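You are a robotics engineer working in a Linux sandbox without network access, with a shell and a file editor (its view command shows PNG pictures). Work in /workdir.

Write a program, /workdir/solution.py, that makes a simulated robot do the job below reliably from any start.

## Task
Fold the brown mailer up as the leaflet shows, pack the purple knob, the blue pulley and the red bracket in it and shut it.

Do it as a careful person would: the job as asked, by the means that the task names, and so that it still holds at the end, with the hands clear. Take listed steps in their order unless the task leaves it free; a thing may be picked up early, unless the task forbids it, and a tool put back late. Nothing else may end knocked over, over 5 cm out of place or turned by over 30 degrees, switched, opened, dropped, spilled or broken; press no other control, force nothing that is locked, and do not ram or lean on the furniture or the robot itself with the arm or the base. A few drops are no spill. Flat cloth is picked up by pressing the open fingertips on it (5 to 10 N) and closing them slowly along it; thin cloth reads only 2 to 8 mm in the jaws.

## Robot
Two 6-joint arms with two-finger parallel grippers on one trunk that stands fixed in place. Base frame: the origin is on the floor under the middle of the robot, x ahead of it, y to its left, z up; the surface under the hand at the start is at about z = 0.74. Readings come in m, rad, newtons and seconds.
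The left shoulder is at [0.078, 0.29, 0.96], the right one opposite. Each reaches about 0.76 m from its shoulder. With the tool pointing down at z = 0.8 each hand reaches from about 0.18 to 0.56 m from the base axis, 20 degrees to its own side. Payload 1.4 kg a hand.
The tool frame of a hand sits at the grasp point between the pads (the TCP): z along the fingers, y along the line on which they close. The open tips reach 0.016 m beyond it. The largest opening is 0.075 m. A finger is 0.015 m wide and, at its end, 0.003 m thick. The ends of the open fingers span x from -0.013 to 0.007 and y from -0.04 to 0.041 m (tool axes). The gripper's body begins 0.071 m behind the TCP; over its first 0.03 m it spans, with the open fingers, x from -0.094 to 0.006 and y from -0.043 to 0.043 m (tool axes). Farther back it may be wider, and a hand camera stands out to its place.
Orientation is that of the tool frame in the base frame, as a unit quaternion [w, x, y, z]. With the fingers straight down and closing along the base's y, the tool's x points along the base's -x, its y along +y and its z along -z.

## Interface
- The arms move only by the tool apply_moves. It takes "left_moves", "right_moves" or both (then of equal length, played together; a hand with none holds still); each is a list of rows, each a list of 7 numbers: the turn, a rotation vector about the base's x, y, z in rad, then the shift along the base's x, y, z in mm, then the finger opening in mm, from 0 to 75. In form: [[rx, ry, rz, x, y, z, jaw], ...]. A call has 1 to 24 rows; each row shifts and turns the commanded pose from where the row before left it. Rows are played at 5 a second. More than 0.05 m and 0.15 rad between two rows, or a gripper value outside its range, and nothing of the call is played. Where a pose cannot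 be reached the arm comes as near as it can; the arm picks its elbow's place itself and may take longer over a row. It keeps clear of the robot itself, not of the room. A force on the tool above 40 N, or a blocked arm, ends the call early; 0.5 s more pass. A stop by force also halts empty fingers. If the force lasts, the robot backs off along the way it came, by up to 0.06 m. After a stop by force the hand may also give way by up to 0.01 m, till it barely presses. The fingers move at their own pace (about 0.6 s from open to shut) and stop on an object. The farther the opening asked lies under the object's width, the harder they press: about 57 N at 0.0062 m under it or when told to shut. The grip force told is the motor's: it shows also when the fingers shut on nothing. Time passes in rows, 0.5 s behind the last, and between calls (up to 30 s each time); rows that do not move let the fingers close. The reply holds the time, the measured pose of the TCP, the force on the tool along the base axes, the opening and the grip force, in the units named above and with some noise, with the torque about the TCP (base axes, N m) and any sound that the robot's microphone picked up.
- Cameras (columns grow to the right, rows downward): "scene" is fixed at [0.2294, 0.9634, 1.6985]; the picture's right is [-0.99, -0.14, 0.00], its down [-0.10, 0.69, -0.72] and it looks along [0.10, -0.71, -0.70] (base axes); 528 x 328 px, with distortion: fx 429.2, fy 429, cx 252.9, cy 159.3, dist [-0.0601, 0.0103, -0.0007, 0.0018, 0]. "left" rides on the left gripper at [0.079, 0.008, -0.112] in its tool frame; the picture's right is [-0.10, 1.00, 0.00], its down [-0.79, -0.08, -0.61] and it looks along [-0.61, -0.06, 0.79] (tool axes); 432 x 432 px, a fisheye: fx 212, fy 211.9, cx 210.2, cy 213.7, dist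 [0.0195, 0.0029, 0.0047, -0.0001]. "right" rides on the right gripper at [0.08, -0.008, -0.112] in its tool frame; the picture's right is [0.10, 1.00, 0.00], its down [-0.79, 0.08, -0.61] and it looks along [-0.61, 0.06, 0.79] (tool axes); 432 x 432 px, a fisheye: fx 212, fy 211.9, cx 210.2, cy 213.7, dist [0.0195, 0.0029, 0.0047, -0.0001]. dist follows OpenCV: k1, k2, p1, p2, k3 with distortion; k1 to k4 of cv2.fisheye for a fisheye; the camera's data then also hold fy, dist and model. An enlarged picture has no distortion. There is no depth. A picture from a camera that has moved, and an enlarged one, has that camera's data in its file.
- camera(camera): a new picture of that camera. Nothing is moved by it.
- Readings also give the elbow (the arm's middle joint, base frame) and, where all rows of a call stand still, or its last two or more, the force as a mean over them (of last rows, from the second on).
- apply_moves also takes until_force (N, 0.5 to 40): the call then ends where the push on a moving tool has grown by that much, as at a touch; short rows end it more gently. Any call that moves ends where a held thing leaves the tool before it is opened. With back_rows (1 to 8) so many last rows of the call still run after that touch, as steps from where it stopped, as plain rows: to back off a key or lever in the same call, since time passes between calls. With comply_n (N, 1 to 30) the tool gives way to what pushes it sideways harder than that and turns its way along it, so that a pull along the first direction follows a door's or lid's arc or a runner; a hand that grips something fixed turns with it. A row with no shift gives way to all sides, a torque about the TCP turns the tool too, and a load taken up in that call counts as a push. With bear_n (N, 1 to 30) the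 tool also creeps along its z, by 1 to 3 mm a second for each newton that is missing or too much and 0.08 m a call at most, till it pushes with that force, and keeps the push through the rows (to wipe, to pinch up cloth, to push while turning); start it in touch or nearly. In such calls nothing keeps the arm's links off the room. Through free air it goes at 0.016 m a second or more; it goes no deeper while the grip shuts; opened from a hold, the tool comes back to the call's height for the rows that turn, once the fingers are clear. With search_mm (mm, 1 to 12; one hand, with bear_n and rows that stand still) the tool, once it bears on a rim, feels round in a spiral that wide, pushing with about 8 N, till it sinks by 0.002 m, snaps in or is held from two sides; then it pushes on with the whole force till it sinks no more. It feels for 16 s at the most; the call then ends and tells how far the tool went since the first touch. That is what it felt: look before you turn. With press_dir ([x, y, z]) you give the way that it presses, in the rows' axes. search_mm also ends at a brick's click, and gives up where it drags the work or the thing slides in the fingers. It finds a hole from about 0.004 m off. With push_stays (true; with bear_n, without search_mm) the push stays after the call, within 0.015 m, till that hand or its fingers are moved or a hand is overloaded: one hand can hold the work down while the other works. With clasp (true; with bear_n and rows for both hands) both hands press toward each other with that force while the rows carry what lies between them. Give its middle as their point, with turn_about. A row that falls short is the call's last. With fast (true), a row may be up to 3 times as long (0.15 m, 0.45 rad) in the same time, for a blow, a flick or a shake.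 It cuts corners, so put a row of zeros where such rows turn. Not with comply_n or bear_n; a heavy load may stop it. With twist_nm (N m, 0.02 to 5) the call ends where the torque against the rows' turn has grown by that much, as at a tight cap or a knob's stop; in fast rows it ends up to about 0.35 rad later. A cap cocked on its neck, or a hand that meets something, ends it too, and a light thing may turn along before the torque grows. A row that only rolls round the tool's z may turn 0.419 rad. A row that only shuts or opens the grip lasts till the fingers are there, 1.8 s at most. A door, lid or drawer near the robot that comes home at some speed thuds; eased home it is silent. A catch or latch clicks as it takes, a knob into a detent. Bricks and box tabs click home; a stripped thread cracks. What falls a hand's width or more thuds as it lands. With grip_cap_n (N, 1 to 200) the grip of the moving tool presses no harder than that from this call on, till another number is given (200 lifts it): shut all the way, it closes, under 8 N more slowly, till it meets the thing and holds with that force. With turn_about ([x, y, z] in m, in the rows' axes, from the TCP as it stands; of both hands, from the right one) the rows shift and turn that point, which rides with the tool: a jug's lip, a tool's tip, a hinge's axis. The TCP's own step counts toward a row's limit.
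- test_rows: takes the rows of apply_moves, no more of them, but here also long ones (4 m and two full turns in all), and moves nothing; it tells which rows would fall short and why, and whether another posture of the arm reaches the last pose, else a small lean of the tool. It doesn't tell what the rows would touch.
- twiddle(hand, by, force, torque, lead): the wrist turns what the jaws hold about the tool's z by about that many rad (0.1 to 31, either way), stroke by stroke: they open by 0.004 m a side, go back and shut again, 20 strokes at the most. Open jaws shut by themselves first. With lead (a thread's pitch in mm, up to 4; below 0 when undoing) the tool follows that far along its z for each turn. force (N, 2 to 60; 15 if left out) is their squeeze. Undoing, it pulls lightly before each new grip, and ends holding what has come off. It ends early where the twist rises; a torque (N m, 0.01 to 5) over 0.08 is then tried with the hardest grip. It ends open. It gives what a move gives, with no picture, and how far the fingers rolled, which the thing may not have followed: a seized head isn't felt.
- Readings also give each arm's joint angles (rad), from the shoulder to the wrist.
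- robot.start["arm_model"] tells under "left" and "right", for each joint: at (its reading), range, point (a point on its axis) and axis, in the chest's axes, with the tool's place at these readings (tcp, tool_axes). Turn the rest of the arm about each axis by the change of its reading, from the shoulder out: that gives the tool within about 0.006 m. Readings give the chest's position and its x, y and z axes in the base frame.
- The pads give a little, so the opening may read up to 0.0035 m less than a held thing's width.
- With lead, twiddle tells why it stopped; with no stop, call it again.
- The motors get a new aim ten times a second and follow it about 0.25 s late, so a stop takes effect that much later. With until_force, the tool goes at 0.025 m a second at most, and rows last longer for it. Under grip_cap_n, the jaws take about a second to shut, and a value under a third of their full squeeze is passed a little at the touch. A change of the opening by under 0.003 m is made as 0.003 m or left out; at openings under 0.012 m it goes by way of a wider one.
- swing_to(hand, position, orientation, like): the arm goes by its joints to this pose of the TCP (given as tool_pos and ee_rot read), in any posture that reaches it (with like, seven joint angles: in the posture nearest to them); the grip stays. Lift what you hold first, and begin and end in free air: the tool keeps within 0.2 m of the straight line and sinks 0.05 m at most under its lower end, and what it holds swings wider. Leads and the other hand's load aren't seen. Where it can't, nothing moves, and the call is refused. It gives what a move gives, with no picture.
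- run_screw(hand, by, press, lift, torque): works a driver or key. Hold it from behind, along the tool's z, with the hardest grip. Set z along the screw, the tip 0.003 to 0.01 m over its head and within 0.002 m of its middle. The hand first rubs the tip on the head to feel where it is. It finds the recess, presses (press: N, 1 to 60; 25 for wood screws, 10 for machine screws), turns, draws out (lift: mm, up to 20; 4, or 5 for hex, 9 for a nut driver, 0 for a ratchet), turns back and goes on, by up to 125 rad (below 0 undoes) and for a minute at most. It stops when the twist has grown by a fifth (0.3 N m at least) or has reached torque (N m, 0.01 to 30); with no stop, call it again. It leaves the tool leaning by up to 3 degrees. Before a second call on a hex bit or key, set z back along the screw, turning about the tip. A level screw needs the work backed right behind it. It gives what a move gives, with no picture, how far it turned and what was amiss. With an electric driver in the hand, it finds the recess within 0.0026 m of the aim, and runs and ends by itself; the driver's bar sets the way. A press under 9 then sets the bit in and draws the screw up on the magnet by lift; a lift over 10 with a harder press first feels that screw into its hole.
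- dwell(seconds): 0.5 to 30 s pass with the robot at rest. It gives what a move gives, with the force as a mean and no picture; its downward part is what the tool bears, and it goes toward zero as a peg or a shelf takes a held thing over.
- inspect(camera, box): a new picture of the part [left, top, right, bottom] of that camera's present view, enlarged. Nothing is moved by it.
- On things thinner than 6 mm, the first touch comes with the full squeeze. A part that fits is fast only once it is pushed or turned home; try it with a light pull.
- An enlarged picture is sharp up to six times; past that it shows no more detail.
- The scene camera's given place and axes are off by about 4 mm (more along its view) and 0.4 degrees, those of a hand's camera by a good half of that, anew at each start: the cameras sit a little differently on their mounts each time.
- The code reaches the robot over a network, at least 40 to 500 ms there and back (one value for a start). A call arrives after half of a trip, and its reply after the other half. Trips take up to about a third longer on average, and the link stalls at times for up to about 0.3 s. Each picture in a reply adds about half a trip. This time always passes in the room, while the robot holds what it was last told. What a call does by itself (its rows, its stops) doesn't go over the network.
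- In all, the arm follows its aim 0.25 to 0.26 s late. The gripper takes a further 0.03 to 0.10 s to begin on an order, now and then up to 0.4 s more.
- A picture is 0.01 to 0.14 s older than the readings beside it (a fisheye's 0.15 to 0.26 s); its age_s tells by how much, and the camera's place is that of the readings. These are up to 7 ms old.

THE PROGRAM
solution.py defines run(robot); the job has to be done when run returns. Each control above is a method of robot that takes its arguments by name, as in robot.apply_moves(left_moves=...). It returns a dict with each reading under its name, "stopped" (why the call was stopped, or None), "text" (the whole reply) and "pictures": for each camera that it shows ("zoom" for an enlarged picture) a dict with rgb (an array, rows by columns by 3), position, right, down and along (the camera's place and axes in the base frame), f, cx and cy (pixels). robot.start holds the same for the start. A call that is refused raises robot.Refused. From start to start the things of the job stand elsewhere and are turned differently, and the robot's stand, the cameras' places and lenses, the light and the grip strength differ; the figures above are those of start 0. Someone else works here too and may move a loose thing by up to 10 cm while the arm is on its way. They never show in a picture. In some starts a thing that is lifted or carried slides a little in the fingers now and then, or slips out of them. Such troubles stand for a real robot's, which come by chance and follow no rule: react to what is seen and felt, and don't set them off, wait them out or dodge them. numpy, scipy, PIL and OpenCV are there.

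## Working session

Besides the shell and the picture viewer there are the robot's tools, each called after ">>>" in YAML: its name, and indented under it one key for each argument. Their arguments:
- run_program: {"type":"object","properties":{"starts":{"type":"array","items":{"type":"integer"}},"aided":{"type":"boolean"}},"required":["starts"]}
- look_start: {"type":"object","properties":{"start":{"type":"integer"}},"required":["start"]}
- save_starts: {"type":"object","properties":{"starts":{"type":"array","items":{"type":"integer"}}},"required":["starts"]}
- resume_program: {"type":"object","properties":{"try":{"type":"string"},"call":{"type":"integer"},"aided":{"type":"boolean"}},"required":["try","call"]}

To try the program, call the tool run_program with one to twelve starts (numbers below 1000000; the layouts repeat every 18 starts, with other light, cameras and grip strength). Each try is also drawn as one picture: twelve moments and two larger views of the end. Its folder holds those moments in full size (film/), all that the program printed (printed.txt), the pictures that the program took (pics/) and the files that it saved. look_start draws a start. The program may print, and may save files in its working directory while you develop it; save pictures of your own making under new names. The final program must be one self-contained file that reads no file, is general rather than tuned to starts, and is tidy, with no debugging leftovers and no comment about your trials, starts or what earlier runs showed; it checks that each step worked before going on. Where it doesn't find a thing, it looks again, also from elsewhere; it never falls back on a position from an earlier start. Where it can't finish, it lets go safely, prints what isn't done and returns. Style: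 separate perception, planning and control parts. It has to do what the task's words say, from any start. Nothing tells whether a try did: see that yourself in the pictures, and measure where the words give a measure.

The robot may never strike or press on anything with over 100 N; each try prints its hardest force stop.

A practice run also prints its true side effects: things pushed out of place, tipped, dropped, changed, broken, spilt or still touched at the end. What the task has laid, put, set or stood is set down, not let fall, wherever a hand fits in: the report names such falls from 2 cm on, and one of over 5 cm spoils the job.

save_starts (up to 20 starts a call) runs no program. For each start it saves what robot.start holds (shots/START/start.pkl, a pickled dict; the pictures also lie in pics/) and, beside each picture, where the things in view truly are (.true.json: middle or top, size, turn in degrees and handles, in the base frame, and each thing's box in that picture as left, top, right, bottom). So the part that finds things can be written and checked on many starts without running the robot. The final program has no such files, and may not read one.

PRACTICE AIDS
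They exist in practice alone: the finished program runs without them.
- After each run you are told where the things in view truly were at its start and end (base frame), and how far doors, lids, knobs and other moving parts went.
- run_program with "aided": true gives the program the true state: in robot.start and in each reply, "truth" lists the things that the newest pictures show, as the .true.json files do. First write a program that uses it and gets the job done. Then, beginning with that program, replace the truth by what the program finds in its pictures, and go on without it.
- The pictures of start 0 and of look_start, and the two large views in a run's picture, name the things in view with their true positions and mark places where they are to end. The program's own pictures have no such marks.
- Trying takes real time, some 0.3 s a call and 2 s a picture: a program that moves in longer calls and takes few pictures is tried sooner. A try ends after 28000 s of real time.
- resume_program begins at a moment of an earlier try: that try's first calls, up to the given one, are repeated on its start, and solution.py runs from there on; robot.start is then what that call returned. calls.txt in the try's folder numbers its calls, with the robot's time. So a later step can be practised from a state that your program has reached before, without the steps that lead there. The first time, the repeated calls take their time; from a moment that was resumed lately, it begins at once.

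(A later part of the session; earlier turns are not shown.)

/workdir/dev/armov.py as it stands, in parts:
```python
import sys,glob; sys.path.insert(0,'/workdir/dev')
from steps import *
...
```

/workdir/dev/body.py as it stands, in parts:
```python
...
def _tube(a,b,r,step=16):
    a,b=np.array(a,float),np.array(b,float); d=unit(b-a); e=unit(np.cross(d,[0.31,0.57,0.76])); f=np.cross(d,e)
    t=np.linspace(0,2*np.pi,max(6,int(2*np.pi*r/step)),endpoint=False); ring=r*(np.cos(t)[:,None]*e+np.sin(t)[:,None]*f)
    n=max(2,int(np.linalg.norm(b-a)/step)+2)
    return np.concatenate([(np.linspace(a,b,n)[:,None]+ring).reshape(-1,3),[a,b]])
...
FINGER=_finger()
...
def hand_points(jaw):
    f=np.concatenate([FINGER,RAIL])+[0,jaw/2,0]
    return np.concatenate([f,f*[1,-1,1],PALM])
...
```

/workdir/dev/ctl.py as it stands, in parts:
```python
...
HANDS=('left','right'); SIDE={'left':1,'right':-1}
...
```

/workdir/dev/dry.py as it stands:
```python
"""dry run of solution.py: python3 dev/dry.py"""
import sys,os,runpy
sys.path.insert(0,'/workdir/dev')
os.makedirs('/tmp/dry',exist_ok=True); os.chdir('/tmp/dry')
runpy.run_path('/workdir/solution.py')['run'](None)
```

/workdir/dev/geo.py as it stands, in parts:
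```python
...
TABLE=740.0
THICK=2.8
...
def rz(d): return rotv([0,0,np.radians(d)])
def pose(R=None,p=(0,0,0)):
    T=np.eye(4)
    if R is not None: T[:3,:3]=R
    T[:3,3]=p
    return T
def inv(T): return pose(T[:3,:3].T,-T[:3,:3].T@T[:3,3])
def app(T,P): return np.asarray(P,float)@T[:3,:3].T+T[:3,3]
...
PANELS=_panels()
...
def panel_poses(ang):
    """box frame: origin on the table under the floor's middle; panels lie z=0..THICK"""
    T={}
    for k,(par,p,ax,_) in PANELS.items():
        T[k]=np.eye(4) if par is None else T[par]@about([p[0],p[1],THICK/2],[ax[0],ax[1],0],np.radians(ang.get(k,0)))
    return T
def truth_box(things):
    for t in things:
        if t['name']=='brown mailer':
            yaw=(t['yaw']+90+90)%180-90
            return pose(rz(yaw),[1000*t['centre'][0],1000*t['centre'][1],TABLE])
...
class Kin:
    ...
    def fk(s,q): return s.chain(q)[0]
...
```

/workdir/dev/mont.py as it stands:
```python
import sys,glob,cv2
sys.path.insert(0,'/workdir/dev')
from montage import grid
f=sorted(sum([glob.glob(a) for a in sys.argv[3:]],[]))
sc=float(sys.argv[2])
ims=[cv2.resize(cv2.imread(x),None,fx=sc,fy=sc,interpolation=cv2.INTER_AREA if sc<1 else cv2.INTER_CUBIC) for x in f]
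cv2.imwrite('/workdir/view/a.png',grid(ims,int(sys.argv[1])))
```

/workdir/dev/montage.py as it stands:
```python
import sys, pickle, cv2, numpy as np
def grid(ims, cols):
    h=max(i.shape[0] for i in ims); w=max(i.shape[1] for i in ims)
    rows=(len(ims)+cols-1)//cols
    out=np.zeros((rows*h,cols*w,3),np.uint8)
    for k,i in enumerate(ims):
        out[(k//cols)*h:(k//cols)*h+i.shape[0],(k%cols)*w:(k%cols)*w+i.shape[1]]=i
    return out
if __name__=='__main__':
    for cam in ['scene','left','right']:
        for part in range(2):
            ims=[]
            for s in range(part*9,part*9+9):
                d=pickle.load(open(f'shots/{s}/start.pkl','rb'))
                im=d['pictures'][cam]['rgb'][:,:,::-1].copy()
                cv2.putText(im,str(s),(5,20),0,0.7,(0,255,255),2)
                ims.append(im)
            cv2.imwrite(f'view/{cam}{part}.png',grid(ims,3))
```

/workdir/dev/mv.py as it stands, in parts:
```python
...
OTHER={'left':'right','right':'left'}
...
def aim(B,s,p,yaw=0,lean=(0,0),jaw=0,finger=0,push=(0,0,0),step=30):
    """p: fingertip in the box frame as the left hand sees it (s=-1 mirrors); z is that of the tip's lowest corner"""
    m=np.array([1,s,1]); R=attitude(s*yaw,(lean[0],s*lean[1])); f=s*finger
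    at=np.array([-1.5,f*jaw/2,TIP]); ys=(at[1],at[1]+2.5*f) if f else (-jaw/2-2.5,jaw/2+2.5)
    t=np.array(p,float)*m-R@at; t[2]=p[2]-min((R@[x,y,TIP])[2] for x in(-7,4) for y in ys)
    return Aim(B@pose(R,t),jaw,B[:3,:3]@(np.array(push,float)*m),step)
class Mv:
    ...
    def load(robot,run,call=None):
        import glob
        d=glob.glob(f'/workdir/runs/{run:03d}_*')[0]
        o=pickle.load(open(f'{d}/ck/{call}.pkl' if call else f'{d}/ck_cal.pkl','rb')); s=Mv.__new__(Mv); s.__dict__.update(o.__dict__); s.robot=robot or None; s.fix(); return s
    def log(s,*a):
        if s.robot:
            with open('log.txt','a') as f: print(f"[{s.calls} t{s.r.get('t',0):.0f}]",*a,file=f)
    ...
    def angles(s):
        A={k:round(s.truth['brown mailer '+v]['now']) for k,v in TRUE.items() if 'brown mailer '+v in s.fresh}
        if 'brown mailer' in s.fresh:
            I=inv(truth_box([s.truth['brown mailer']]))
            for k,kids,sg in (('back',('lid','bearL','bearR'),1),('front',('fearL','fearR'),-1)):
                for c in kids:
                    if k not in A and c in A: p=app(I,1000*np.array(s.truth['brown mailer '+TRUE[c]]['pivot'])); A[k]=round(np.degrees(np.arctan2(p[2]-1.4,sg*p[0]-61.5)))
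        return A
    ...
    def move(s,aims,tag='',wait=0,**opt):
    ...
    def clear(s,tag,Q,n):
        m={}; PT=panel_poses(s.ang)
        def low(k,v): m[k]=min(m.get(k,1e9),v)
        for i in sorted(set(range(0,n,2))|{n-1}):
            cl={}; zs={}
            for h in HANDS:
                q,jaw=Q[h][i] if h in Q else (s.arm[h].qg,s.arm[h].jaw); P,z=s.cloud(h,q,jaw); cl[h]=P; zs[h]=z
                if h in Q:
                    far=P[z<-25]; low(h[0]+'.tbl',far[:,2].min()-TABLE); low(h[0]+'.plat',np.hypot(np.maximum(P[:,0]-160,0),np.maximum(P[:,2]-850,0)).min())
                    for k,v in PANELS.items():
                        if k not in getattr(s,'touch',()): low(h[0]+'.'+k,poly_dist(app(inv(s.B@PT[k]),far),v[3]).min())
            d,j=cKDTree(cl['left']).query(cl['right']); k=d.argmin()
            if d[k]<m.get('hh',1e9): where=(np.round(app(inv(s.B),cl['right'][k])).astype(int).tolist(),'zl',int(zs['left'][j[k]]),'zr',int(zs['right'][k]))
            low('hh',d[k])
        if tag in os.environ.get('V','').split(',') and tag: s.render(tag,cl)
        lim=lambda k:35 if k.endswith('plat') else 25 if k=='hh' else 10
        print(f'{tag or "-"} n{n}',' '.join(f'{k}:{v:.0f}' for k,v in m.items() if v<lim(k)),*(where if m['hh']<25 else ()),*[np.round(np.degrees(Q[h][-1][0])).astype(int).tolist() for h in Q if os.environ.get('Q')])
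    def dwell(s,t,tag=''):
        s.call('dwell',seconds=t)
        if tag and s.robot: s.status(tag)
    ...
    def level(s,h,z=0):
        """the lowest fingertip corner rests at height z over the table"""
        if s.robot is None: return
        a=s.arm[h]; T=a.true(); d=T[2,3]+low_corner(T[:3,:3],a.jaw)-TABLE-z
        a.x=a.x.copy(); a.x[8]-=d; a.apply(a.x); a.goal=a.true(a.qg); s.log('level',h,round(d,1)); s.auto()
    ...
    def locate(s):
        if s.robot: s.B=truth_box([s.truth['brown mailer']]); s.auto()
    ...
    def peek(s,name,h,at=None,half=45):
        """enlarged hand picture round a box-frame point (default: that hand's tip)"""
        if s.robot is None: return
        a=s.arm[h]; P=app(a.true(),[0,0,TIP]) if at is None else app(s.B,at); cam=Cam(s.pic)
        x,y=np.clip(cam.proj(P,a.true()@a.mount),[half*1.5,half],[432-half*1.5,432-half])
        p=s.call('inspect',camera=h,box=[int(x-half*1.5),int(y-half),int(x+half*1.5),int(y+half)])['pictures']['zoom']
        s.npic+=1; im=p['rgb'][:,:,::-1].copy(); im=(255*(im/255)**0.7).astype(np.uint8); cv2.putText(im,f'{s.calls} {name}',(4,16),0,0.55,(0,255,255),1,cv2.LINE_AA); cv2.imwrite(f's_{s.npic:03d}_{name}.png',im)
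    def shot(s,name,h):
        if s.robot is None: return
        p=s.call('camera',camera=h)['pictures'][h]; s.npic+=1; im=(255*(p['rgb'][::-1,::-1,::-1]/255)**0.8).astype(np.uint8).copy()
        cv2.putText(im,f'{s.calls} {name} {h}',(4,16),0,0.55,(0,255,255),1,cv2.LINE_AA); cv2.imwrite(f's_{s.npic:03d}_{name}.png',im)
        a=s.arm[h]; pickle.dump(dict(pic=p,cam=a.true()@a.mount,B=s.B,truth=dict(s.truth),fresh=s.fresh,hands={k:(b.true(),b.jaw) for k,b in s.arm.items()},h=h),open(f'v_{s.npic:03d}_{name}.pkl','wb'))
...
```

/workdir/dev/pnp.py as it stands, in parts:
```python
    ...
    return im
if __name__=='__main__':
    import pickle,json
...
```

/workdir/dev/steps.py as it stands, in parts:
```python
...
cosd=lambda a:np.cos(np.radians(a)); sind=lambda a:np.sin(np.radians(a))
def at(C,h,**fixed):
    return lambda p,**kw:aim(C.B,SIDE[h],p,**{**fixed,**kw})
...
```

```bash
cd /workdir; cat > dev/fast.py <<'EOF'
"""analytic IK + signed clearances (box frame, left-hand view)"""
from mv import *
from scipy.spatial import ConvexHull
RNG=np.array([[-148,173],[-88,118],[2,175],[-88,88],[2,178],[-118,118.]])
L2=264.; L3=np.hypot(245,60); A3=np.arctan2(60,245)
def ik_left(T):
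    """T in the base frame for the left arm. returns q (deg), shoulder, elbow, j4, W, axis5, axis4, reach margin"""
    W=app(T,[-44,0,-166.3]); az=np.arctan2(W[1]-300,W[0]-60); er=np.array([np.cos(az),np.sin(az),0]); et=np.array([-er[1],er[0],0]); ez=np.array([0,0,1.])
    z=T[:3,2]; phi=np.arctan2(z[2],z@er); yaw=np.arcsin(np.clip(z@et,-1,1))
    if phi>1.6: phi-=2*np.pi
    d=np.cos(phi)*er+np.sin(phi)*ez; up=-np.sin(phi)*er+np.cos(phi)*ez
    J4=W-74*d; S=np.array([60,300,960.])+20*er; w=J4-S; r,hh=w@er,w[2]; D=np.hypot(r,hh)
    c=np.clip((D*D+L2*L2-L3*L3)/(2*D*L2),-1,1); e2=np.arctan2(hh,r)+np.arccos(c); E=S+L2*(np.cos(e2)*er+np.sin(e2)*ez)
    e3=np.arctan2((J4-E)[2],(J4-E)@er)-A3
    x=T[:3,0]; q6=np.arctan2(-x@np.cross(up,z),-x@up)
    q=np.degrees([-az,np.pi/2-e2,e2-e3,e3-phi,np.pi/2+yaw,q6])
    return q,S,E,J4,W,up,et,L2+L3-D
def hull(P):
    e=ConvexHull(P).equations; return np.unique(np.round(e,4),axis=0)
_F=hull(FINGER)
def sd_box(P,x,y,z):
    lo=np.array([x[0],y[0],z[0]]); hi=np.array([x[1],y[1],z[1]]); d=np.maximum(lo-P,P-hi)
    return np.linalg.norm(np.maximum(d,0),axis=1)+np.minimum(d.max(1),0)
def sd_cyl(P,a,b,r):
    a=np.asarray(a,float); d=np.asarray(b,float)-a; L=np.linalg.norm(d); d=d/L; t=(P-a)@d; rad=np.linalg.norm(P-a-t[:,None]*d,axis=1)-r; ax=np.abs(t-L/2)-L/2
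    return np.hypot(np.maximum(rad,0),np.maximum(ax,0))+np.minimum(np.maximum(rad,ax),0)
class Hand:
    def __init__(s,h,T,jaw):
        s.h,s.T,s.jaw=h,T,jaw; M=np.eye(4) if h=='left' else np.diag([1,-1,1,1.])
        s.q,*g,s.reach=ik_left(M@T@M); S,E,J4,W,up,et=[v*np.diag(M)[:3] for v in g]; s.W=W
        s.cyl={'j5':(W+20*up,W+85*up,31),'j4':(J4-35*et,J4+35*et,33),'l4':(J4,W+45*up,25),'fore':(E,J4,33),'elb':(E-45*et,E+45*et,40)}
    def margin(s): return min(np.min(s.q-RNG[:,0]),np.min(RNG[:,1]-s.q),s.reach/2)
    def parts(s,P):
        Q=app(inv(s.T),P); o={}
        for n,sg in (('f+',1),('f-',-1)):
            A=Q*[1,sg,1]-[0,s.jaw/2,0]; o[n]=(A@_F[:,:3].T+_F[:,3]).max(1)
            o['rail'+n[1]]=sd_box(A,(-92,6),(-46,36),(-71,-61))
        o['palm']=sd_box(Q,(-96,8),(-45,45),(-96,-71)); o['tube']=sd_cyl(Q,(-44,0,-96),(-44,0,-196),30)
        o['cam']=np.minimum(sd_box(Q,(-14,75),(-14,14),(-128,-116)),sd_box(Q,(66,98),(-24,24),(-138,-100)))
        for k,c in s.cyl.items(): o[k]=sd_cyl(P,*c)
        return o
    def points(s):
        from body import _tube
        return np.concatenate([app(s.T,hand_points(s.jaw)[::2])]+[_tube(*c,24) for c in s.cyl.values()])
def _samples(poly,step=12):
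    E=[a+(b-a)*t for a,b in zip(poly,np.roll(poly,-1,0)) for t in np.arange(0,1,step/max(np.linalg.norm(b-a),step))]
    lo,hi=poly.min(0),poly.max(0); G=[(u,v) for u in np.arange(lo[0]+8,hi[0]-4,16) for v in np.arange(lo[1]+8,hi[1]-4,16) if cv2.pointPolygonTest(poly.astype('f4'),(float(u),float(v)),False)>0]
    P=np.array(E+G); return np.c_[P,np.full(len(P),THICK/2)]
SAMP={k:_samples(v[3]) for k,v in PANELS.items()}
def box_cloud(B,ang):
    PT=panel_poses(ang); return np.concatenate([app(B@PT[k],v) for k,v in SAMP.items()]),np.concatenate([[k]*len(v) for k,v in SAMP.items()])
def report(B,ang,hands,touch=(),cloud=None):
    """name -> clearance; fingers may touch the panels in `touch` and the floor"""
    P,lab=cloud or box_cloud(B,ang); o={}; pts={}; ok=np.isin(lab,list(touch)+['floor'])|(P[:,2]<TABLE+3)
    for H in hands:
        c=H.h[0]; o[c+'.joint']=H.margin(); pts[H.h]=Q=H.points()
        for k,d in H.parts(P).items():
            if k[0]=='f' and len(k)==2: d=np.where(ok,99,d+4)
            i=d.argmin(); o[f'{c}.{k}/{lab[i]}']=d[i]-1.4
        Z=app(inv(H.T),Q)[:,2]; o[c+'.tbl']=Q[Z<-25,2].min()-TABLE
        o[c+'.plat']=np.hypot(np.maximum(Q[:,0]-160,0),np.maximum(Q[:,2]-850,0)).min()-10
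    if len(hands)==2:
        for k,d in hands[0].parts(pts[hands[1].h]).items(): o['hh.'+k]=d.min()-4
    return o
def brief(o,lim=15): return ' '.join(f'{k}:{v:.0f}' for k,v in sorted(o.items(),key=lambda t:t[1]) if v<lim)
def search(f,x0,sig,lo,hi,n=40,pop=24,seed=0):
    g=np.random.default_rng(seed); m=np.array(x0,float); s=np.array(sig,float); best=(f(m),m)
    for it in range(n):
        X=np.clip(m+s*g.standard_normal((pop,len(m))),lo,hi); v=np.array([f(x) for x in X]); i=np.argsort(-v)[:pop//4]
        if v[i[0]]>best[0]: best=(v[i[0]],X[i[0]])
        s=0.75*s+0.25*np.sqrt(((X[i]-m)**2).mean(0)); m=X[i].mean(0)
    return best
def soft(vals,t=3):
    v=np.array(list(vals)); return v.min()-t*np.log(np.exp(-(v-v.min())/t).sum())
def std(x=395,y=0,yaw=0): return pose(rz(yaw),[x,y,TABLE])
def hand(B,h,p,**kw):
    a=aim(B,SIDE[h],p,**kw); return Hand(h,a.T,a.jaw)
if __name__=='__main__':
    C=Mv.load(None,27,53); g=np.random.default_rng(0)
    for h in HANDS:
        for _ in range(3):
            q=np.radians([20,20,90,40,90,0]+g.uniform(-40,40,6)); H=Hand(h,C.arm[h].kin.fk(q),0); print(h,np.round(H.q-np.degrees(q),1))
    t=time.time(); B=std(); cl=box_cloud(B,dict(back=80))
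    for _ in range(20): o=report(B,None,[hand(B,'left',(-120,0,0),yaw=-90,lean=(0,20)),hand(B,'right',(20,30,3),yaw=-90,lean=(0,36))],cloud=cl)
    print((time.time()-t)/20,brief(o))
EOF
cd dev; python3 fast.py
```

```text
left [ 0.  0. -0.  0.  0. -0.]
left [ 0.  0.  0. -0.  0. -0.]
left [ 0.  0. -0.  0.  0. -0.]
right [-0.  0. -0.  0. -0. -0.]
right [-0. -0.  0. -0.  0. -0.]
right [-0.  0. -0. -0. -0. -0.]
0.0035053133964538575 r.j5/tuck:-8 r.rail+/lid:6 r.palm/lid:7
```

```bash
cd /workdir/dev; cat > /tmp/o1.py <<'EOF'
import sys; sys.path.insert(0,'/workdir/dev')
from fast import *
from steps import cosd,sind
back=float(sys.argv[1]); hy=float(sys.argv[2]); Bs=[std(395,0)]
st=[(0,60,0),(90,44,1),(145,44,2)]
CL={a:box_cloud(Bs[0],dict(back=back,lid=3,front=a)) for a,_,_ in st}
def ev(x,B=Bs[0]):
    vp,sp,te,uh,vh,yh,lu,lv,yp=x; o={}
    for a,r,i in st:
        t=15+(te-15)*i/2
        P=hand(B,'left',(-61.5-r*cosd(a),vp,r*sind(a)),yaw=yp,finger=-1,jaw=24,lean=(-t,sp)); H=hand(B,'right',(uh,vh,3),yaw=yh,lean=(lu,lv))
        for k,v in report(B,None,[P,H],touch=['front'],cloud=CL[a]).items(): o[f'{a}{k}']=v
        o[f'{a}hold/front']=min(H.parts(CL[a][0][CL[a][1]=='front'])[k].min() for k in('f+','f-'))
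    return o
for lever in (40,70):
    def f(x): return soft(ev(x).values())-0.5*max(0,abs(x[0]+x[4])-lever)
    b=search(f,[30,30,10,15,lever-30,hy,-10,35,-90],[10,10,10,10,10,20,10,10,1],[22,0,-10,-10,-40,-120,-45,-10,-90],[80,42,35,50,80,120,30,45,-90],n=25,pop=24)
    print(back,hy,lever,round(b[0],1),np.round(b[1]),brief(ev(b[1]),16))
EOF
for b in 82 50; do python3 /tmp/o1.py $b -80 & python3 /tmp/o1.py $b 20; wait; done
```

```text
82.0 -80.0 40 2.4 [ 26.  42.  31.  30.  15. -13. -40.  25. -90.] 145hold/front:6 145r.rail+/front:9 145r.rail-/front:10 0r.cam/front:10 0r.rail+/lid:12 90r.rail+/lid:12 90r.cam/front:13 145r.palm/front:13 145hh.f-:15 0r.f-/lid:15 90r.f-/lid:15 145r.f-/lid:15 145hh.f+:16 0r.palm/lid:16 90r.palm/lid:16
82.0 -80.0 70 7.9 [  27.   42.   32.   26.   43. -106.  -14.   35.  -90.] 145hold/front:10 145r.f+/fearR:15
82.0 20.0 40 3.3 [ 36.  42.  34.  29.   5.  -7. -40.  22. -90.] 145hold/front:7 145hh.f-:9 145r.rail+/front:9 145hh.f+:12 145r.rail-/front:13 0r.f-/lid:13 90r.f-/lid:13 145r.f-/lid:13 0r.rail+/lid:15 90r.rail+/lid:15 0r.cam/front:15 0r.rail-/lid:16 90r.rail-/lid:16
82.0 20.0 70 7.0 [ 25.  39.  23.  35.  42.  -3. -43.   9. -90.] 145hold/front:10 145hh.f-:15 0r.f-/lid:15 90r.f-/lid:15 145r.f-/lid:15 145hh.f+:15
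50.0 -80.0 40 19.3 [ 27.  38.  35.  30.  10. -71.   3.  32. -90.] 
50.0 -80.0 70 20.7 [ 32.  35.  35.  24.  37. -74.   5.  25. -90.] 
50.0 20.0 40 14.2 [ 30.  42.  35.  24.  10.  -4. -16.  22. -90.] 
50.0 20.0 70 18.3 [ 31.  41.  25.  28.  39.  -2. -19.  13. -90.] 
```

```bash
cd /workdir/dev; cat > /tmp/o1.py <<'EOF'
import sys; sys.path.insert(0,'/workdir/dev')
from fast import *
from steps import cosd,sind
back=80; ys=eval(sys.argv[1]); X=float(sys.argv[2]); Bs=[std(X,y) for y in ys]
st=[(0,60,0),(90,44,1),(145,44,2)]
CL={(a,j):box_cloud(B,dict(back=back,lid=0,front=a)) for a,_,_ in st for j,B in enumerate(Bs)}
def ev(x):
    vp,sp,te,uh,vh,yh,lu,lv,s0=x; o={}
    for j,B in enumerate(Bs):
      H=hand(B,'right',(uh,vh,3),yaw=yh,lean=(lu,lv))
      for a,r,i in st:
        t=15+(te-15)*i/2; cl=CL[a,j]
        P=hand(B,'left',(-61.5-r*cosd(a),vp,r*sind(a)),yaw=-90,finger=-1,jaw=24,lean=(-t,s0+(sp-s0)*min(1,i*0.75)))
        for k,v in report(B,None,[P,H],touch=['front'],cloud=cl).items(): o[f'{j}:{a}{k}']=v+(8 if 'lid' in k or 'tuck' in k else 0)
        if i==2: p=H.parts(cl[0][cl[1]=='front']); o[f'{j}hold/front']=min(p[k].min() for k in('f+','f-'))+4
    return o
for lever in (55,):
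    def f(x): return soft(ev(x).values())-0.5*max(0,abs(x[0]+x[4])-lever)-0.1*max(0,x[8]-20)
    b=search(f,[30,35,20,25,lever-30,-90,-10,35,25],[10,10,10,10,10,20,10,10,8],[24,0,-10,-10,-40,-130,-45,-10,0],[80,42,35,50,80,120,30,42,42],n=22,pop=24)
    print(ys,X,lever,round(b[0],1),np.round(b[1]),brief(ev(b[1]),16))
EOF
python3 /tmp/o1.py "(0,70)" 395 & python3 /tmp/o1.py "(0,-70)" 395; wait;python3 /tmp/o1.py "(0,70)" 370 & python3 /tmp/o1.py "(0,-70)" 420; wait
```

```text
(0, 70) 395.0 55 8.7 [ 27.  42.  35.  24.  26. -95.  -8.  40.  19.] 1hold/front:15 0hold/front:15
(0, -70) 395.0 55 8.0 [ 35.  42.  31.  26.  20. -89.  -9.  42.  12.] 0hold/front:15 1hold/front:15
(0, 70) 370.0 55 7.3 [ 28.  41.  27.  19.  27. -96.  -6.  42.  22.] 0hold/front:13 1hold/front:13 0:145hh.f+:15 1:145hh.f+:15
(0, -70) 420.0 55 7.7 [ 35.  42.  31.  26.  20. -89.  -9.  42.  12.] 0hold/front:15 1hold/front:15 1:0r.j5/lid:15 1:90r.j5/lid:15 1:145r.j5/lid:15
```

```bash
cd /workdir; cat >> dev/steps.py <<'EOF'
def front2(C,h='left',N=10,V=19,top=152):
    o=OTHER[h]; C.touch=('front','floor','fearL','fearR'); v=30
    H=lambda z,back=None,**k:at(C,o,yaw=-92,lean=(-8,41))((25,24,z),push=(0,0,0) if back is None else (-back,0,-V),**k)
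    f=lambda u,z,push=(0,0,0),t=15,s=18,step=30:at(C,h,yaw=-90,finger=-1,jaw=24,lean=(-t,s))((u,v,z),push=push,step=step)
    far=at(C,o,yaw=-70,lean=(-10,35))((-10,100,110)); f0=at(C,h,yaw=-60,lean=(-8,10),jaw=24)
    C.move({h:[f0((-20,190,140)),f0((-125,110,100)),f(-127,70),f(-127,15)],o:[far,far,far,H(75),H(25)]},'ready')
    C.move({h:[f(-127,0,step=8),f(-127,0,(0,0,-6))],o:[H(THICK,step=10),H(THICK,0)]},'touch'); C.level(h)
    C.move({h:[f(-122,0,(2,0,-6)),f(-119,0,(4,0,-6)),f(-119,0,(6,0,-5)),f(-119,0,(N,0,-3))],o:[H(THICK,b) for b in(0,1,3,N*0.6)]},'edge')
    def g(a):
        r=np.interp(a,[25,50,80],[57.5,51,44]); lag=np.interp(a,[25,50,80],[0,7,0]); n=np.array([sind(a),0,cosd(a)]); M=0.0042*(0.45*a+6)/0.044
        w=np.interp(a,[25,55],[1,0]); push=w*np.array([N,0,0])+(1-w)*M*n; b=a-lag
        return f(-61.5-r*cosd(b)-(1-w)*1.4*n[0],2+r*sind(b),push,t=np.interp(a,[90,145],[15,32]),s=np.interp(a,[25,110],[18,42]),step=5 if a<50 else 9),H(THICK,0.6*push[0])
    def go(angles,tag):
        P=[g(a) for a in angles]; C.ang['front']=angles[-1]; C.move({h:[p[0] for p in P],o:[p[1] for p in P]},tag)
    go([0,4,8,12,16,20,25],'25'); go([29,33,37,41,45,50,58],'58'); go([66,74,82,90],'90'); go([100,110,120],'120'); go([128,136,144,top],'over')
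    C.shot('over',o); C.dwell(5,'held'); go([140,125,110],'110')
    C.ang['front']=80; C.move({h:[f(-66,46,s=35),f(-71,50,s=30),f(-71,80,s=30)],o:[H(THICK,0),H(THICK,0),H(THICK,0),H(30)]},'free'); C.shot('free',h)
EOF
cat > solution.py <<'EOF'
import sys; sys.path.insert(0,'/workdir/dev')
from steps import *
def run(robot):
    C=Mv.load(robot,27,53); C.B=truth_box([C.truth['brown mailer']]); C.ang=dict(back=76,lid=10,tuck=-20); front2(C)
EOF
Q=1 python3 dev/dry.py
```

```text
ready n20  [63, 24, 128, 1, 96, -26] [24, 38, 108, 15, 53, -61]
touch n7 r.lid:2 r.tuck:1 [63, 27, 128, -3, 96, -26] [24, 42, 109, 11, 53, -61]
edge n4 r.lid:2 r.tuck:1 [62, 28, 128, -3, 96, -27] [24, 42, 109, 11, 53, -61]
25 n8 r.lid:2 r.tuck:1 [61, 23, 126, 3, 96, -28] [24, 42, 109, 11, 53, -61]
58 n7 r.lid:2 r.tuck:1 [55, 18, 132, -6, 89, -32] [24, 42, 109, 11, 53, -61]
90 n4 r.lid:2 r.tuck:1 hh:23 [-42, -25, 145] zl -47 zr -96 [47, 18, 136, -17, 80, -37] [24, 42, 109, 11, 53, -61]
120 n3 r.lid:2 r.tuck:1 [47, 21, 143, -37, 83, -38] [24, 42, 109, 11, 53, -61]
over n4 r.lid:2 r.tuck:1 hh:21 [-38, -8, 126] zl -47 zr -71 [48, 29, 145, -51, 89, -39] [24, 42, 109, 11, 53, -61]
110 n5 r.lid:2 r.tuck:1 [46, 19, 142, -33, 80, -37] [24, 42, 109, 11, 53, -61]
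free n7 r.lid:2 r.tuck:1 hh:21 [-42, -25, 145] zl -47 zr -96 [51, 13, 129, 1, 85, -35] [24, 38, 108, 16, 53, -61]
```

```bash
cd /workdir; sed -i 's/lean=(-8,41))((25,24,z)/lean=(-11,41))((25,24,z)/' dev/steps.py; python3 dev/dry.py | head -3
```

```text
ready n20 
touch n7 
edge n4 
```

>>> resume_program:
  try: "027_start13"
  call: 53
  aided: true

```text
start 13: the program ran to its end; ended at 119 s after 21 calls; force stops 0; side effects: none; picture: runs/033_start13/film.png
truly, at the start (base frame, m): brown mailer middle [0.369, -0.002, 0.741], turned -97.0 degrees; purple knob middle [0.638, 0.151, 0.75], turned -125.0 degrees; brown mailer inside top [0.373, -0.003, 0.743], turned -97.0 degrees; blue pulley middle [0.572, -0.274, 0.75], turned 41.0 degrees; red bracket middle [0.464, -0.272, 0.75], turned 70.0 degrees; brown mailer left front ear middle [0.296, 0.13, 0.741], turned to -0.0 degrees (shut 90.0, open 0.0); brown mailer front wall middle [0.28, 0.009, 0.741], turned to 0.0 degrees (shut 90.0, open 0.0); bearing plate middle [0.37, -0.47, 0.744], turned -90.0 degrees; brown mailer left outer wall middle [0.385, 0.124, 0.741], turned to 0.0 degrees (shut 90.0, open 0.0); brown mailer left wall top middle [0.389, 0.157, 0.741], turned to 0.0 degrees (shut 90.0, open 0.0); brown mailer left inner wall middle [0.393, 0.188, 0.741], turned to 0.0 degrees (shut 90.0, open 0.0); spacer tube middle [0.456, -0.502, 0.763], turned -90.0 degrees; spacer tube middle [0.456, -0.45, 0.763], turned -90.0 degrees; brown mailer left back ear middle [0.473, 0.108, 0.741], turned to 0.0 degrees (shut 90.0, open 0.0); brown mailer right front ear middle [0.266, -0.113, 0.741], turned to -0.0 degrees (shut 90.0, open 0.0); brown mailer back wall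 middle [0.459, -0.013, 0.741], turned to -0.0 degrees (shut 90.0, open 0.0)
truly, at the end (base frame, m): brown mailer middle [0.398, -0.019, 0.741], turned -90.0 degrees; purple knob middle [0.638, 0.151, 0.75], turned -125.0 degrees; brown mailer inside top [0.402, -0.019, 0.743], turned -90.0 degrees; red bracket middle [0.464, -0.272, 0.75], turned 70.0 degrees; brown mailer back wall middle [0.468, -0.019, 0.769], turned to 73.6 degrees (shut 90.0, open 0.0); brown mailer right back ear middle [0.468, -0.141, 0.768], turned to -1.3 degrees (shut 90.0, open 0.0); brown mailer lid middle [0.479, -0.019, 0.857], turned to 13.4 degrees (shut 90.0, open 0.0); brown mailer right outer wall middle [0.398, -0.146, 0.742], turned to 0.3 degrees (shut 90.0, open 0.0); brown mailer front wall middle [0.308, -0.018, 0.742], turned to 0.3 degrees (shut 90.0, open 0.0); brown mailer right lid wing middle [0.479, -0.128, 0.858], turned to -1.0 degrees (shut 90.0, open 0.0); brown mailer right wall top middle [0.398, -0.179, 0.742], turned to 0.0 degrees (shut 90.0, open 0.0); brown mailer left front ear middle [0.31, 0.104, 0.742], turned to 1.0 degrees (shut 90.0, open 0.0); brown mailer right front ear middle [0.309, -0.141, 0.742], turned to 0.5 degrees (shut 90.0, open 0.0); brown mailer left outer wall middle [0.399, 0.109, 0.742], turned to 0.0 degrees (shut 90.0, open 0.0); brown mailer right inner wall middle [0.397, -0.21, 0.742], turned to 0.0 degrees (shut 90.0, open 0.0); brown mailer left back ear middle [0.469, 0.103, 0.768], turned to -1.3 degrees (shut 90.0, open 0.0)
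truly, parts that move: brown mailer left front ear turns from 90 (shut) to 0 (open) degrees: -0 at the start, -0 to 1.1 on the way, 1 at the end; brown mailer front wall turns from 90 (shut) to 0 (open) degrees: 0 at the start, 0 to 0.3 on the way, 0.3 at the end; brown mailer left outer wall turns from 90 (shut) to 0 (open) degrees: 0 at the start, 0 to 0 on the way, 0 at the end; brown mailer left wall top turns from 90 (shut) to 0 (open) degrees: 0 at the start, 0 to 0 on the way, -0 at the end; brown mailer left inner wall turns from 90 (shut) to 0 (open) degrees: 0 at the start, 0 to 0 on the way, 0 at the end; brown mailer left back ear turns from 90 (shut) to 0 (open) degrees: 0 at the start, -1.4 to 0 on the way, -1.3 at the end; brown mailer right front ear turns from 90 (shut) to 0 (open) degrees: -0 at the start, -0 to 0.5 on the way, 0.5 at the end; brown mailer back wall turns from 90 (shut) to 0 (open) degrees: -0 at the start, -0 to 74.1 on the way, 73.6 at the end
```

```bash
cd /workdir; R=$(ls -d runs/*|tail -1); cat $R/log.txt; python3 dev/mont.py 2 1 "$R/s_*.png"
```

```text
[54 t94] ready l:e(-3,2,-3) F(0,1,2) r:e(-1,-1,0) F(0,-1,1) back=74 box(0,0,0) 
[56 t96] touch l:e(-3,4,3) F(-2,3,12) r:e(-3,-5,-2) F(-6,-5,26)  box(0,0,0) 
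[56 t96] level left 3.4
[58 t98] edge l:e(13,12,3) F(-6,3,3) r(2,-1,2) r:e(-5,-6,-7) F(-2,-4,25)  box(8,3,-4) 
[60 t101] 25 l:e(43,-3,20) F(-0,0,-2) r(-1,-7,4) r:e(-4,-6,-8) F(-3,-7,25)  box(8,4,-4) 
[62 t103] 58 l:e(14,-4,11) F(1,-3,-2) r(-1,-3,1) r:e(0,-4,-2) F(-6,-6,24)  box(8,4,-4) 
[64 t105] 90 l:e(19,3,7) F(-0,-1,3) r(-0,-4,2) r:e(0,-4,-3) F(-5,-6,26)  box(8,4,-4) 
[66 t107] 120 l:e(10,14,-4) F(0,1,4) r(2,-2,3) r:e(-0,-4,-3) F(-5,-5,25)  box(8,4,-4) 
[68 t108] over l:e(-0,20,-18) F(-2,3,3) r(4,2,3) r:e(0,-4,-2) F(-6,-5,26)  box(8,4,-4) 
[70 t114] held   box(8,4,-4) 
[72 t116] 110 l:e(20,6,7) F(-1,-2,-2) r(0,-3,3) r:e(-0,-4,-3) F(-5,-5,26)  box(8,4,-4) 
[73 t119] free l:e(0,0,0) F(-0,1,-1) r:e(4,-0,2) F(3,-0,-2)  box(6,3,-4) 
```

```bash
cd /workdir
cat > solution.py <<'EOF'
import sys; sys.path.insert(0,'/workdir/dev')
from steps import *
def run(robot):
    C=Mv.load(robot,27,53); C.B=truth_box([C.truth['brown mailer']]); C.ang=dict(back=76,lid=10,tuck=-20)
    h,o='left','right'; C.touch=('front','floor','fearL','fearR'); v=26
    H=lambda z,**k:at(C,o,yaw=-92,lean=(-11,41))((25,0,z),**k)
    far=at(C,o,yaw=-70,lean=(-10,35))((-10,100,110)); f0=at(C,h,yaw=-60,lean=(-8,10),jaw=24)
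    C.move({h:[f0((-20,190,140)),f0((-125,110,100))],o:[far,far,far,H(75),H(25),H(THICK,step=10),H(THICK,push=(0,0,-21))]},'ready')
    for t,s,dy,N,D,step in [(8,0,0,5,6,4),(8,18,12,5,6,4),(8,18,-12,5,6,4),(8,0,0,3,6,4),(15,0,0,5,6,4),(2,0,0,5,6,4),(8,0,12,5,6,4),(8,0,0,5,6,30)]:
        C.locate(); C.log('---',t,s,dy,N,D,step)
        f=lambda u,z,push=(0,0,0),step=30:at(C,h,yaw=-90+dy,finger=-1,jaw=24,lean=(-t,s))((u,v,z),push=push,step=step)
        C.move({h:[f(-128,30),f(-128,10),f(-128,0,step=8),f(-128,0,(0,0,-D))]}); C.level(h)
        C.move({h:[f(-123,0,(2,0,-D)),f(-119,0,(N*0.7,0,-D)),f(-119,0,(N,0,-D))]},'edge',wait=1)
        if len(C.__dict__.setdefault('pk',[]))<3: C.pk.append(1); C.peek('edge',h,at=(-120,v,0),half=30)
        C.move({h:[f(-119,0,(N,0,0)),f(-118,11,(N,0,0),step=step)]},'up')
        C.move({h:[f(-132,11)]})
EOF
python3 dev/dry.py | head -8
```

```text
ready n24 
- n10 hh:10 [-87, -82, 218] zl -300 zr -300
edge n4 hh:7 [-87, -82, 218] zl -300 zr -300
up n4 hh:6 [-87, -82, 218] zl -300 zr -300
- n1 hh:14 [-87, -82, 218] zl -300 zr -300
- n8 hh:14 [-72, -75, 202] zl -300 zr -300
edge n4 hh:12 [-46, -19, 125] zl -71 zr -96
up n4 hh:10 [-46, -19, 125] zl -61 zr -96
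```

```bash
cd /workdir; sed -i 's/((25,0,z),/((25,12,z),/; s/v=26/v=28/' solution.py; python3 dev/dry.py | grep edge
```

```text
edge n4 hh:9 [-86, -91, 219] zl -300 zr -300
edge n4 hh:13 [-45, -13, 124] zl -71 zr -83
edge n4 
edge n4 hh:9 [-86, -91, 219] zl -300 zr -300
edge n4 
edge n4 hh:4 [-86, -91, 219] zl -300 zr -300
edge n4 hh:9 [-86, -91, 219] zl -300 zr -300
edge n4 hh:9 [-86, -91, 219] zl -300 zr -300
```

>>> resume_program:
  try: "027_start13"
  call: 53
  aided: true

```text
start 13: the program crashed; ended at 136 s after 48 calls; force stops 0; side effects: mailer is still touched; mailer front is still touched; picture: runs/034_start13/film.png
truly, at the start (base frame, m): brown mailer middle [0.369, -0.002, 0.741], turned -97.0 degrees; purple knob middle [0.638, 0.151, 0.75], turned -125.0 degrees; brown mailer inside top [0.373, -0.003, 0.743], turned -97.0 degrees; blue pulley middle [0.572, -0.274, 0.75], turned 41.0 degrees; red bracket middle [0.464, -0.272, 0.75], turned 70.0 degrees; brown mailer left front ear middle [0.296, 0.13, 0.741], turned to -0.0 degrees (shut 90.0, open 0.0); brown mailer front wall middle [0.28, 0.009, 0.741], turned to 0.0 degrees (shut 90.0, open 0.0); bearing plate middle [0.37, -0.47, 0.744], turned -90.0 degrees; brown mailer left outer wall middle [0.385, 0.124, 0.741], turned to 0.0 degrees (shut 90.0, open 0.0); brown mailer left wall top middle [0.389, 0.157, 0.741], turned to 0.0 degrees (shut 90.0, open 0.0); brown mailer left inner wall middle [0.393, 0.188, 0.741], turned to 0.0 degrees (shut 90.0, open 0.0); spacer tube middle [0.456, -0.502, 0.763], turned -90.0 degrees; spacer tube middle [0.456, -0.45, 0.763], turned -90.0 degrees; brown mailer left back ear middle [0.473, 0.108, 0.741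], turned to 0.0 degrees (shut 90.0, open 0.0); brown mailer right front ear middle [0.266, -0.113, 0.741], turned to -0.0 degrees (shut 90.0, open 0.0); brown mailer back wall middle [0.459, -0.013, 0.741], turned to -0.0 degrees (shut 90.0, open 0.0)
truly, at the end (base frame, m): brown mailer middle [0.398, -0.019, 0.742], turned -87.0 degrees; purple knob middle [0.638, 0.151, 0.75], turned -125.0 degrees; brown mailer inside top [0.402, -0.019, 0.743], turned -87.0 degrees; blue pulley middle [0.572, -0.274, 0.75], turned 41.0 degrees; red bracket middle [0.464, -0.272, 0.75], turned 70.0 degrees; brown mailer back wall middle [0.467, -0.016, 0.77], turned to 73.8 degrees (shut 90.0, open 0.0); brown mailer front wall middle [0.308, -0.024, 0.741], turned to -0.0 degrees (shut 90.0, open 0.0); brown mailer right back ear middle [0.474, -0.138, 0.768], turned to -1.3 degrees (shut 90.0, open 0.0); brown mailer left front ear middle [0.302, 0.098, 0.742], turned to 1.0 degrees (shut 90.0, open 0.0); brown mailer lid middle [0.478, -0.015, 0.857], turned to 13.3 degrees (shut 90.0, open 0.0); brown mailer right outer wall middle [0.404, -0.147, 0.742], turned to 0.3 degrees (shut 90.0, open 0.0); brown mailer right lid wing middle [0.484, -0.123, 0.858], turned to -1.0 degrees (shut 90.0, open 0.0); brown mailer right wall top middle [0.406, -0.179, 0.742], turned to 0.0 degrees (shut 90.0, open 0.0); brown mailer left back ear middle [0.461, 0.106, 0.768], turned to -1.3 degrees (shut 90.0, open 0.0); brown mailer right front ear middle [0.315, -0.146, 0.742], turned to 0.5 degrees (shut 90.0, open 0.0); brown mailer left outer wall middle [0.391, 0.108, 0.742], turned to 0.0 degrees (shut 90.0, open 0.0)
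truly, parts that move: brown mailer left front ear turns from 90 (shut) to 0 (open) degrees: -0 at the start, -0 to 1.1 on the way, 1 at the end; brown mailer front wall turns from 90 (shut) to 0 (open) degrees: 0 at the start, 0 to 0.3 on the way, -0 at the end; brown mailer left outer wall turns from 90 (shut) to 0 (open) degrees: 0 at the start, 0 to 0 on the way, 0 at the end; brown mailer left wall top turns from 90 (shut) to 0 (open) degrees: 0 at the start, 0 to 0 on the way, -0 at the end; brown mailer left inner wall turns from 90 (shut) to 0 (open) degrees: 0 at the start, 0 to 0 on the way, 0 at the end; brown mailer left back ear turns from 90 (shut) to 0 (open) degrees: 0 at the start, -1.4 to 0 on the way, -1.3 at the end; brown mailer right front ear turns from 90 (shut) to 0 (open) degrees: -0 at the start, -0 to 0.5 on the way, 0.5 at the end; brown mailer back wall turns from 90 (shut) to 0 (open) degrees: -0 at the start, -0 to 74.1 on the way, 73.8 at the end
Traceback (most recent call last):
  File "solution.py", line 13, in run
    C.move({h:[f(-123,0,(2,0,-D)),f(-119,0,(N*0.7,0,-D)),f(-119,0,(N,0,-D))]},'edge',wait=1)
    ~~~~~~^^^^^^^^^^^^^^^^^^^^^^^^^^^^^^^^^^^^^^^^^^^^^^^^^^^^^^^^^^^^^^^^^^^^^^^^^^^^^^^^^^
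  File "/workdir/dev/mv.py", line 97, in move
    if 'fall short' in t: s.log('TEST',tag,t); raise RuntimeError(t)
                                               ^^^^^^^^^^^^^^^^^^^^^
RuntimeError: left hand would fall short: row 1, 2, 3 (row 1: the arm would meet the other arm; short by 0.01 m and 0.017 rad; no clear posture reaches the last pose from here; it does with the tool turned by [0.0, -0.262, 0.017] rad about the base axes)
```

```bash
cd /workdir; R=$(ls -d runs/*|tail -1); cat $R/log.txt; python3 dev/mont.py 3 0.8 "$R/s_*.png"
```

```text
[55 t95] ready l:e(0,0,-0) F(1,0,-0) r:e(-4,-6,-5) F(-6,-7,28) back=74 box(1,-0,0) 
[55 t95] --- 8 0 0 5 6 4
[57 t98] !!  {'the left forearm leant on something, up to 4 N': ''}
[57 t98] level left 1.9
[59 t100] !!  {'the left forearm leant on something, up to 6 N': ''}
[59 t100] edge l:e(-6,4,1) F(-8,1,7)  box(0,1,0) 
[62 t102] !!  {'the left forearm leant on something, up to 8 N': ''}
[62 t102] up l:e(3,10,-3) F(-3,-1,-4) r(3,-2,-1)  box(0,1,0) 
[64 t103] !!  {'the left forearm leant on something, up to 6 N': ''}
[64 t103] --- 8 18 12 5 6 4
[66 t106] level left 1.4
[68 t108] edge l:e(-6,4,1) F(-7,1,6) r(1,2,0)  box(0,0,0) 
[71 t110] up l:e(23,-5,9) F(0,-1,-2) r(-1,-4,2)  box(0,0,0) 
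[73 t111] --- 8 18 -12 5 6 4
[75 t114] level left 0.1
[77 t116] edge l:e(-8,4,-1) F(-7,2,10) r(1,2,0)  box(0,0,0) 
[80 t118] up l:e(21,-3,11) F(-0,-1,-1) r(-1,-4,2)  box(3,1,-1) 
[82 t119] --- 8 0 0 3 6 4
[84 t122] level left -1.2
[86 t123] edge l:e(-9,5,-0) F(-5,1,7) r(1,2,0)  box(0,0,0) 
[88 t125] !!  {'the left forearm leant on something, up to 6 N': ''}
[88 t125] up l:e(-1,12,-4) F(-3,-0,-2) r(3,-0,-1)  box(0,0,0) 
[90 t126] !!  {'the left forearm leant on something, up to 5 N': ''}
[90 t126] --- 15 0 0 5 6 4
[92 t128] level left -0.1
[94 t130] edge l:e(-8,4,0) F(-7,2,7)  box(0,0,0) 
[96 t132] up l:e(20,-3,10) F(-1,1,-1) r(-1,-3,1)  box(2,1,0) 
[98 t133] --- 2 0 0 5 6 4
[100 t136] !!  {'the left forearm leant on something, up to 14 N': ''}
[100 t136] level left 1.3
[101 t136] TEST edge left hand would fall short: row 1, 2, 3 (row 1: the arm would meet the other arm; short by 0.01 m and 0.017 rad; no clear posture reaches the last pose from here; it does with the tool turned by [0.0, -0.262, 0.017] rad about the base axes)
```

View /workdir/view/a.png

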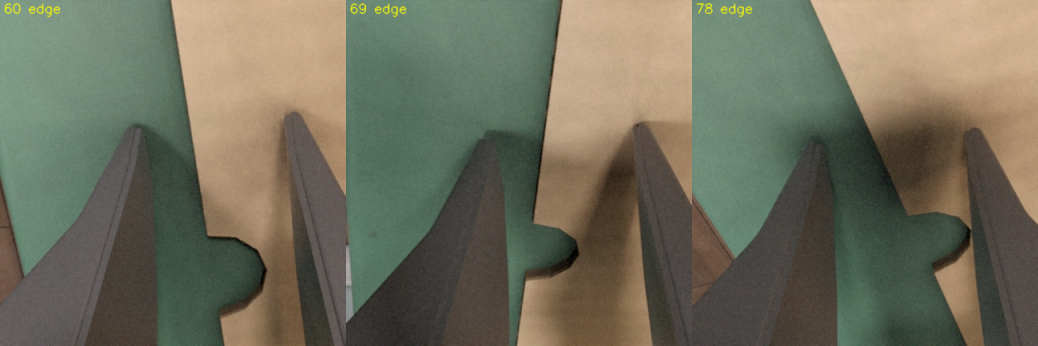

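```bash
cd /workdir
cat > solution.py <<'EOF'
import sys; sys.path.insert(0,'/workdir/dev')
from steps import *
def run(robot):
    C=Mv.load(robot,27,53); C.B=truth_box([C.truth['brown mailer']]); C.ang=dict(back=76,lid=10,tuck=-20)
    h,o='left','right'; C.touch=('front','floor','fearL','fearR'); v=28
    H=lambda z,**k:at(C,o,yaw=-92,lean=(-11,41))((25,18,z),**k)
    far=at(C,o,yaw=-70,lean=(-10,35))((-10,100,110)); f0=at(C,h,yaw=-60,lean=(-8,10),jaw=24)
    C.move({h:[f0((-20,190,140)),f0((-125,110,100))],o:[far,far,far,H(75),H(25),H(THICK,step=10),H(THICK,push=(0,0,-21))]},'ready')
    for t,s,dy,S,N,D,step in [(12,15,0,9,5,4,4),(12,15,12,9,5,4,4),(12,15,-12,9,5,4,4),(12,15,0,6,4,2,4),(12,15,0,12,4,6,4),(20,15,0,9,6,4,30)]:
        C.locate(); C.log('---',t,s,dy,S,N,D,step)
        f=lambda u,z,push=(0,0,0),step=30:at(C,h,yaw=-90+dy,finger=-1,jaw=34,lean=(-t,s))((u,v,z),push=push,step=step)
        C.move({h:[f(-126,30),f(-126,10),f(-126,0,step=8),f(-126,0,(0,0,-5))]}); C.level(h)
        C.move({h:[f(-121,0,(S/2,0,-D)),f(-119,0,(S*0.8,0,-D)),f(-119,0,(S,0,-D))]},'edge',wait=1)
        C.peek('edge',h,at=(-120,v,0),half=30)
        C.move({h:[f(-119,0,(N,0,-D)),f(-119,0,(N,0,0)),f(-118,11,(N,0,0),step=step)]},'up')
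        C.move({h:[f(-132,11)]})
EOF
python3 dev/dry.py | grep edge
```

```text
edge n4 
edge n4 hh:9 [-45, -19, 124] zl -71 zr -83
edge n4 
edge n4 
edge n5 
edge n4 
```

>>> resume_program:
  try: "027_start13"
  call: 53
  aided: true

```text
start 13: the program ran to its end; ended at 142 s after 56 calls; force stops 0; side effects: mailer is still touched; picture: runs/035_start13/film.png
truly, at the start (base frame, m): brown mailer middle [0.369, -0.002, 0.741], turned -97.0 degrees; purple knob middle [0.638, 0.151, 0.75], turned -125.0 degrees; brown mailer inside top [0.373, -0.003, 0.743], turned -97.0 degrees; blue pulley middle [0.572, -0.274, 0.75], turned 41.0 degrees; red bracket middle [0.464, -0.272, 0.75], turned 70.0 degrees; brown mailer left front ear middle [0.296, 0.13, 0.741], turned to -0.0 degrees (shut 90.0, open 0.0); brown mailer front wall middle [0.28, 0.009, 0.741], turned to 0.0 degrees (shut 90.0, open 0.0); bearing plate middle [0.37, -0.47, 0.744], turned -90.0 degrees; brown mailer left outer wall middle [0.385, 0.124, 0.741], turned to 0.0 degrees (shut 90.0, open 0.0); brown mailer left wall top middle [0.389, 0.157, 0.741], turned to 0.0 degrees (shut 90.0, open 0.0); brown mailer left inner wall middle [0.393, 0.188, 0.741], turned to 0.0 degrees (shut 90.0, open 0.0); spacer tube middle [0.456, -0.502, 0.763], turned -90.0 degrees; spacer tube middle [0.456, -0.45, 0.763], turned -90.0 degrees; brown mailer left back ear middle [0.473, 0.108, 0.741], turned to 0.0 degrees (shut 90.0, open 0.0); brown mailer right front ear middle [0.266, -0.113, 0.741], turned to -0.0 degrees (shut 90.0, open 0.0); brown mailer back wall middle [0.459, -0.013, 0.741], turned to -0.0 degrees (shut 90.0, open 0.0)
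truly, at the end (base frame, m): brown mailer middle [0.418, -0.014, 0.741], turned -95.0 degrees; purple knob middle [0.638, 0.151, 0.75], turned -125.0 degrees; brown mailer inside top [0.422, -0.014, 0.743], turned -95.0 degrees; blue pulley middle [0.572, -0.274, 0.75], turned 41.0 degrees; red bracket middle [0.464, -0.272, 0.75], turned 70.0 degrees; brown mailer front wall middle [0.328, -0.007, 0.742], turned to 0.0 degrees (shut 90.0, open 0.0); brown mailer back wall middle [0.488, -0.02, 0.769], turned to 72.8 degrees (shut 90.0, open 0.0); brown mailer left front ear middle [0.34, 0.115, 0.742], turned to 1.0 degrees (shut 90.0, open 0.0); brown mailer right outer wall middle [0.408, -0.141, 0.742], turned to 0.1 degrees (shut 90.0, open 0.0); brown mailer right back ear middle [0.478, -0.142, 0.768], turned to -1.3 degrees (shut 90.0, open 0.0); brown mailer lid middle [0.501, -0.021, 0.857], turned to 13.5 degrees (shut 90.0, open 0.0); brown mailer right wall top middle [0.405, -0.173, 0.742], turned to 0.0 degrees (shut 90.0, open 0.0); brown mailer right lid wing middle [0.492, -0.129, 0.858], turned to -1.0 degrees (shut 90.0, open 0.0); brown mailer right front ear middle [0.319, -0.129, 0.742], turned to 0.5 degrees (shut 90.0, open 0.0); brown mailer left outer wall middle [0.429, 0.113, 0.742], turned to 0.0 degrees (shut 90.0, open 0.0); brown mailer left back ear middle [0.498, 0.102, 0.768], turned to -1.3 degrees (shut 90.0, open 0.0)
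truly, parts that move: brown mailer left front ear turns from 90 (shut) to 0 (open) degrees: -0 at the start, -0 to 1.1 on the way, 1 at the end; brown mailer front wall turns from 90 (shut) to 0 (open) degrees: 0 at the start, 0 to 1 on the way, 0 at the end; brown mailer left outer wall turns from 90 (shut) to 0 (open) degrees: 0 at the start, 0 to 0 on the way, 0 at the end; brown mailer left wall top turns from 90 (shut) to 0 (open) degrees: 0 at the start, 0 to 0 on the way, -0 at the end; brown mailer left inner wall turns from 90 (shut) to 0 (open) degrees: 0 at the start, 0 to 0 on the way, 0 at the end; brown mailer left back ear turns from 90 (shut) to 0 (open) degrees: 0 at the start, -1.4 to 0 on the way, -1.3 at the end; brown mailer right front ear turns from 90 (shut) to 0 (open) degrees: -0 at the start, -0 to 0.5 on the way, 0.5 at the end; brown mailer back wall turns from 90 (shut) to 0 (open) degrees: -0 at the start, -0 to 74.1 on the way, 72.8 at the end
```

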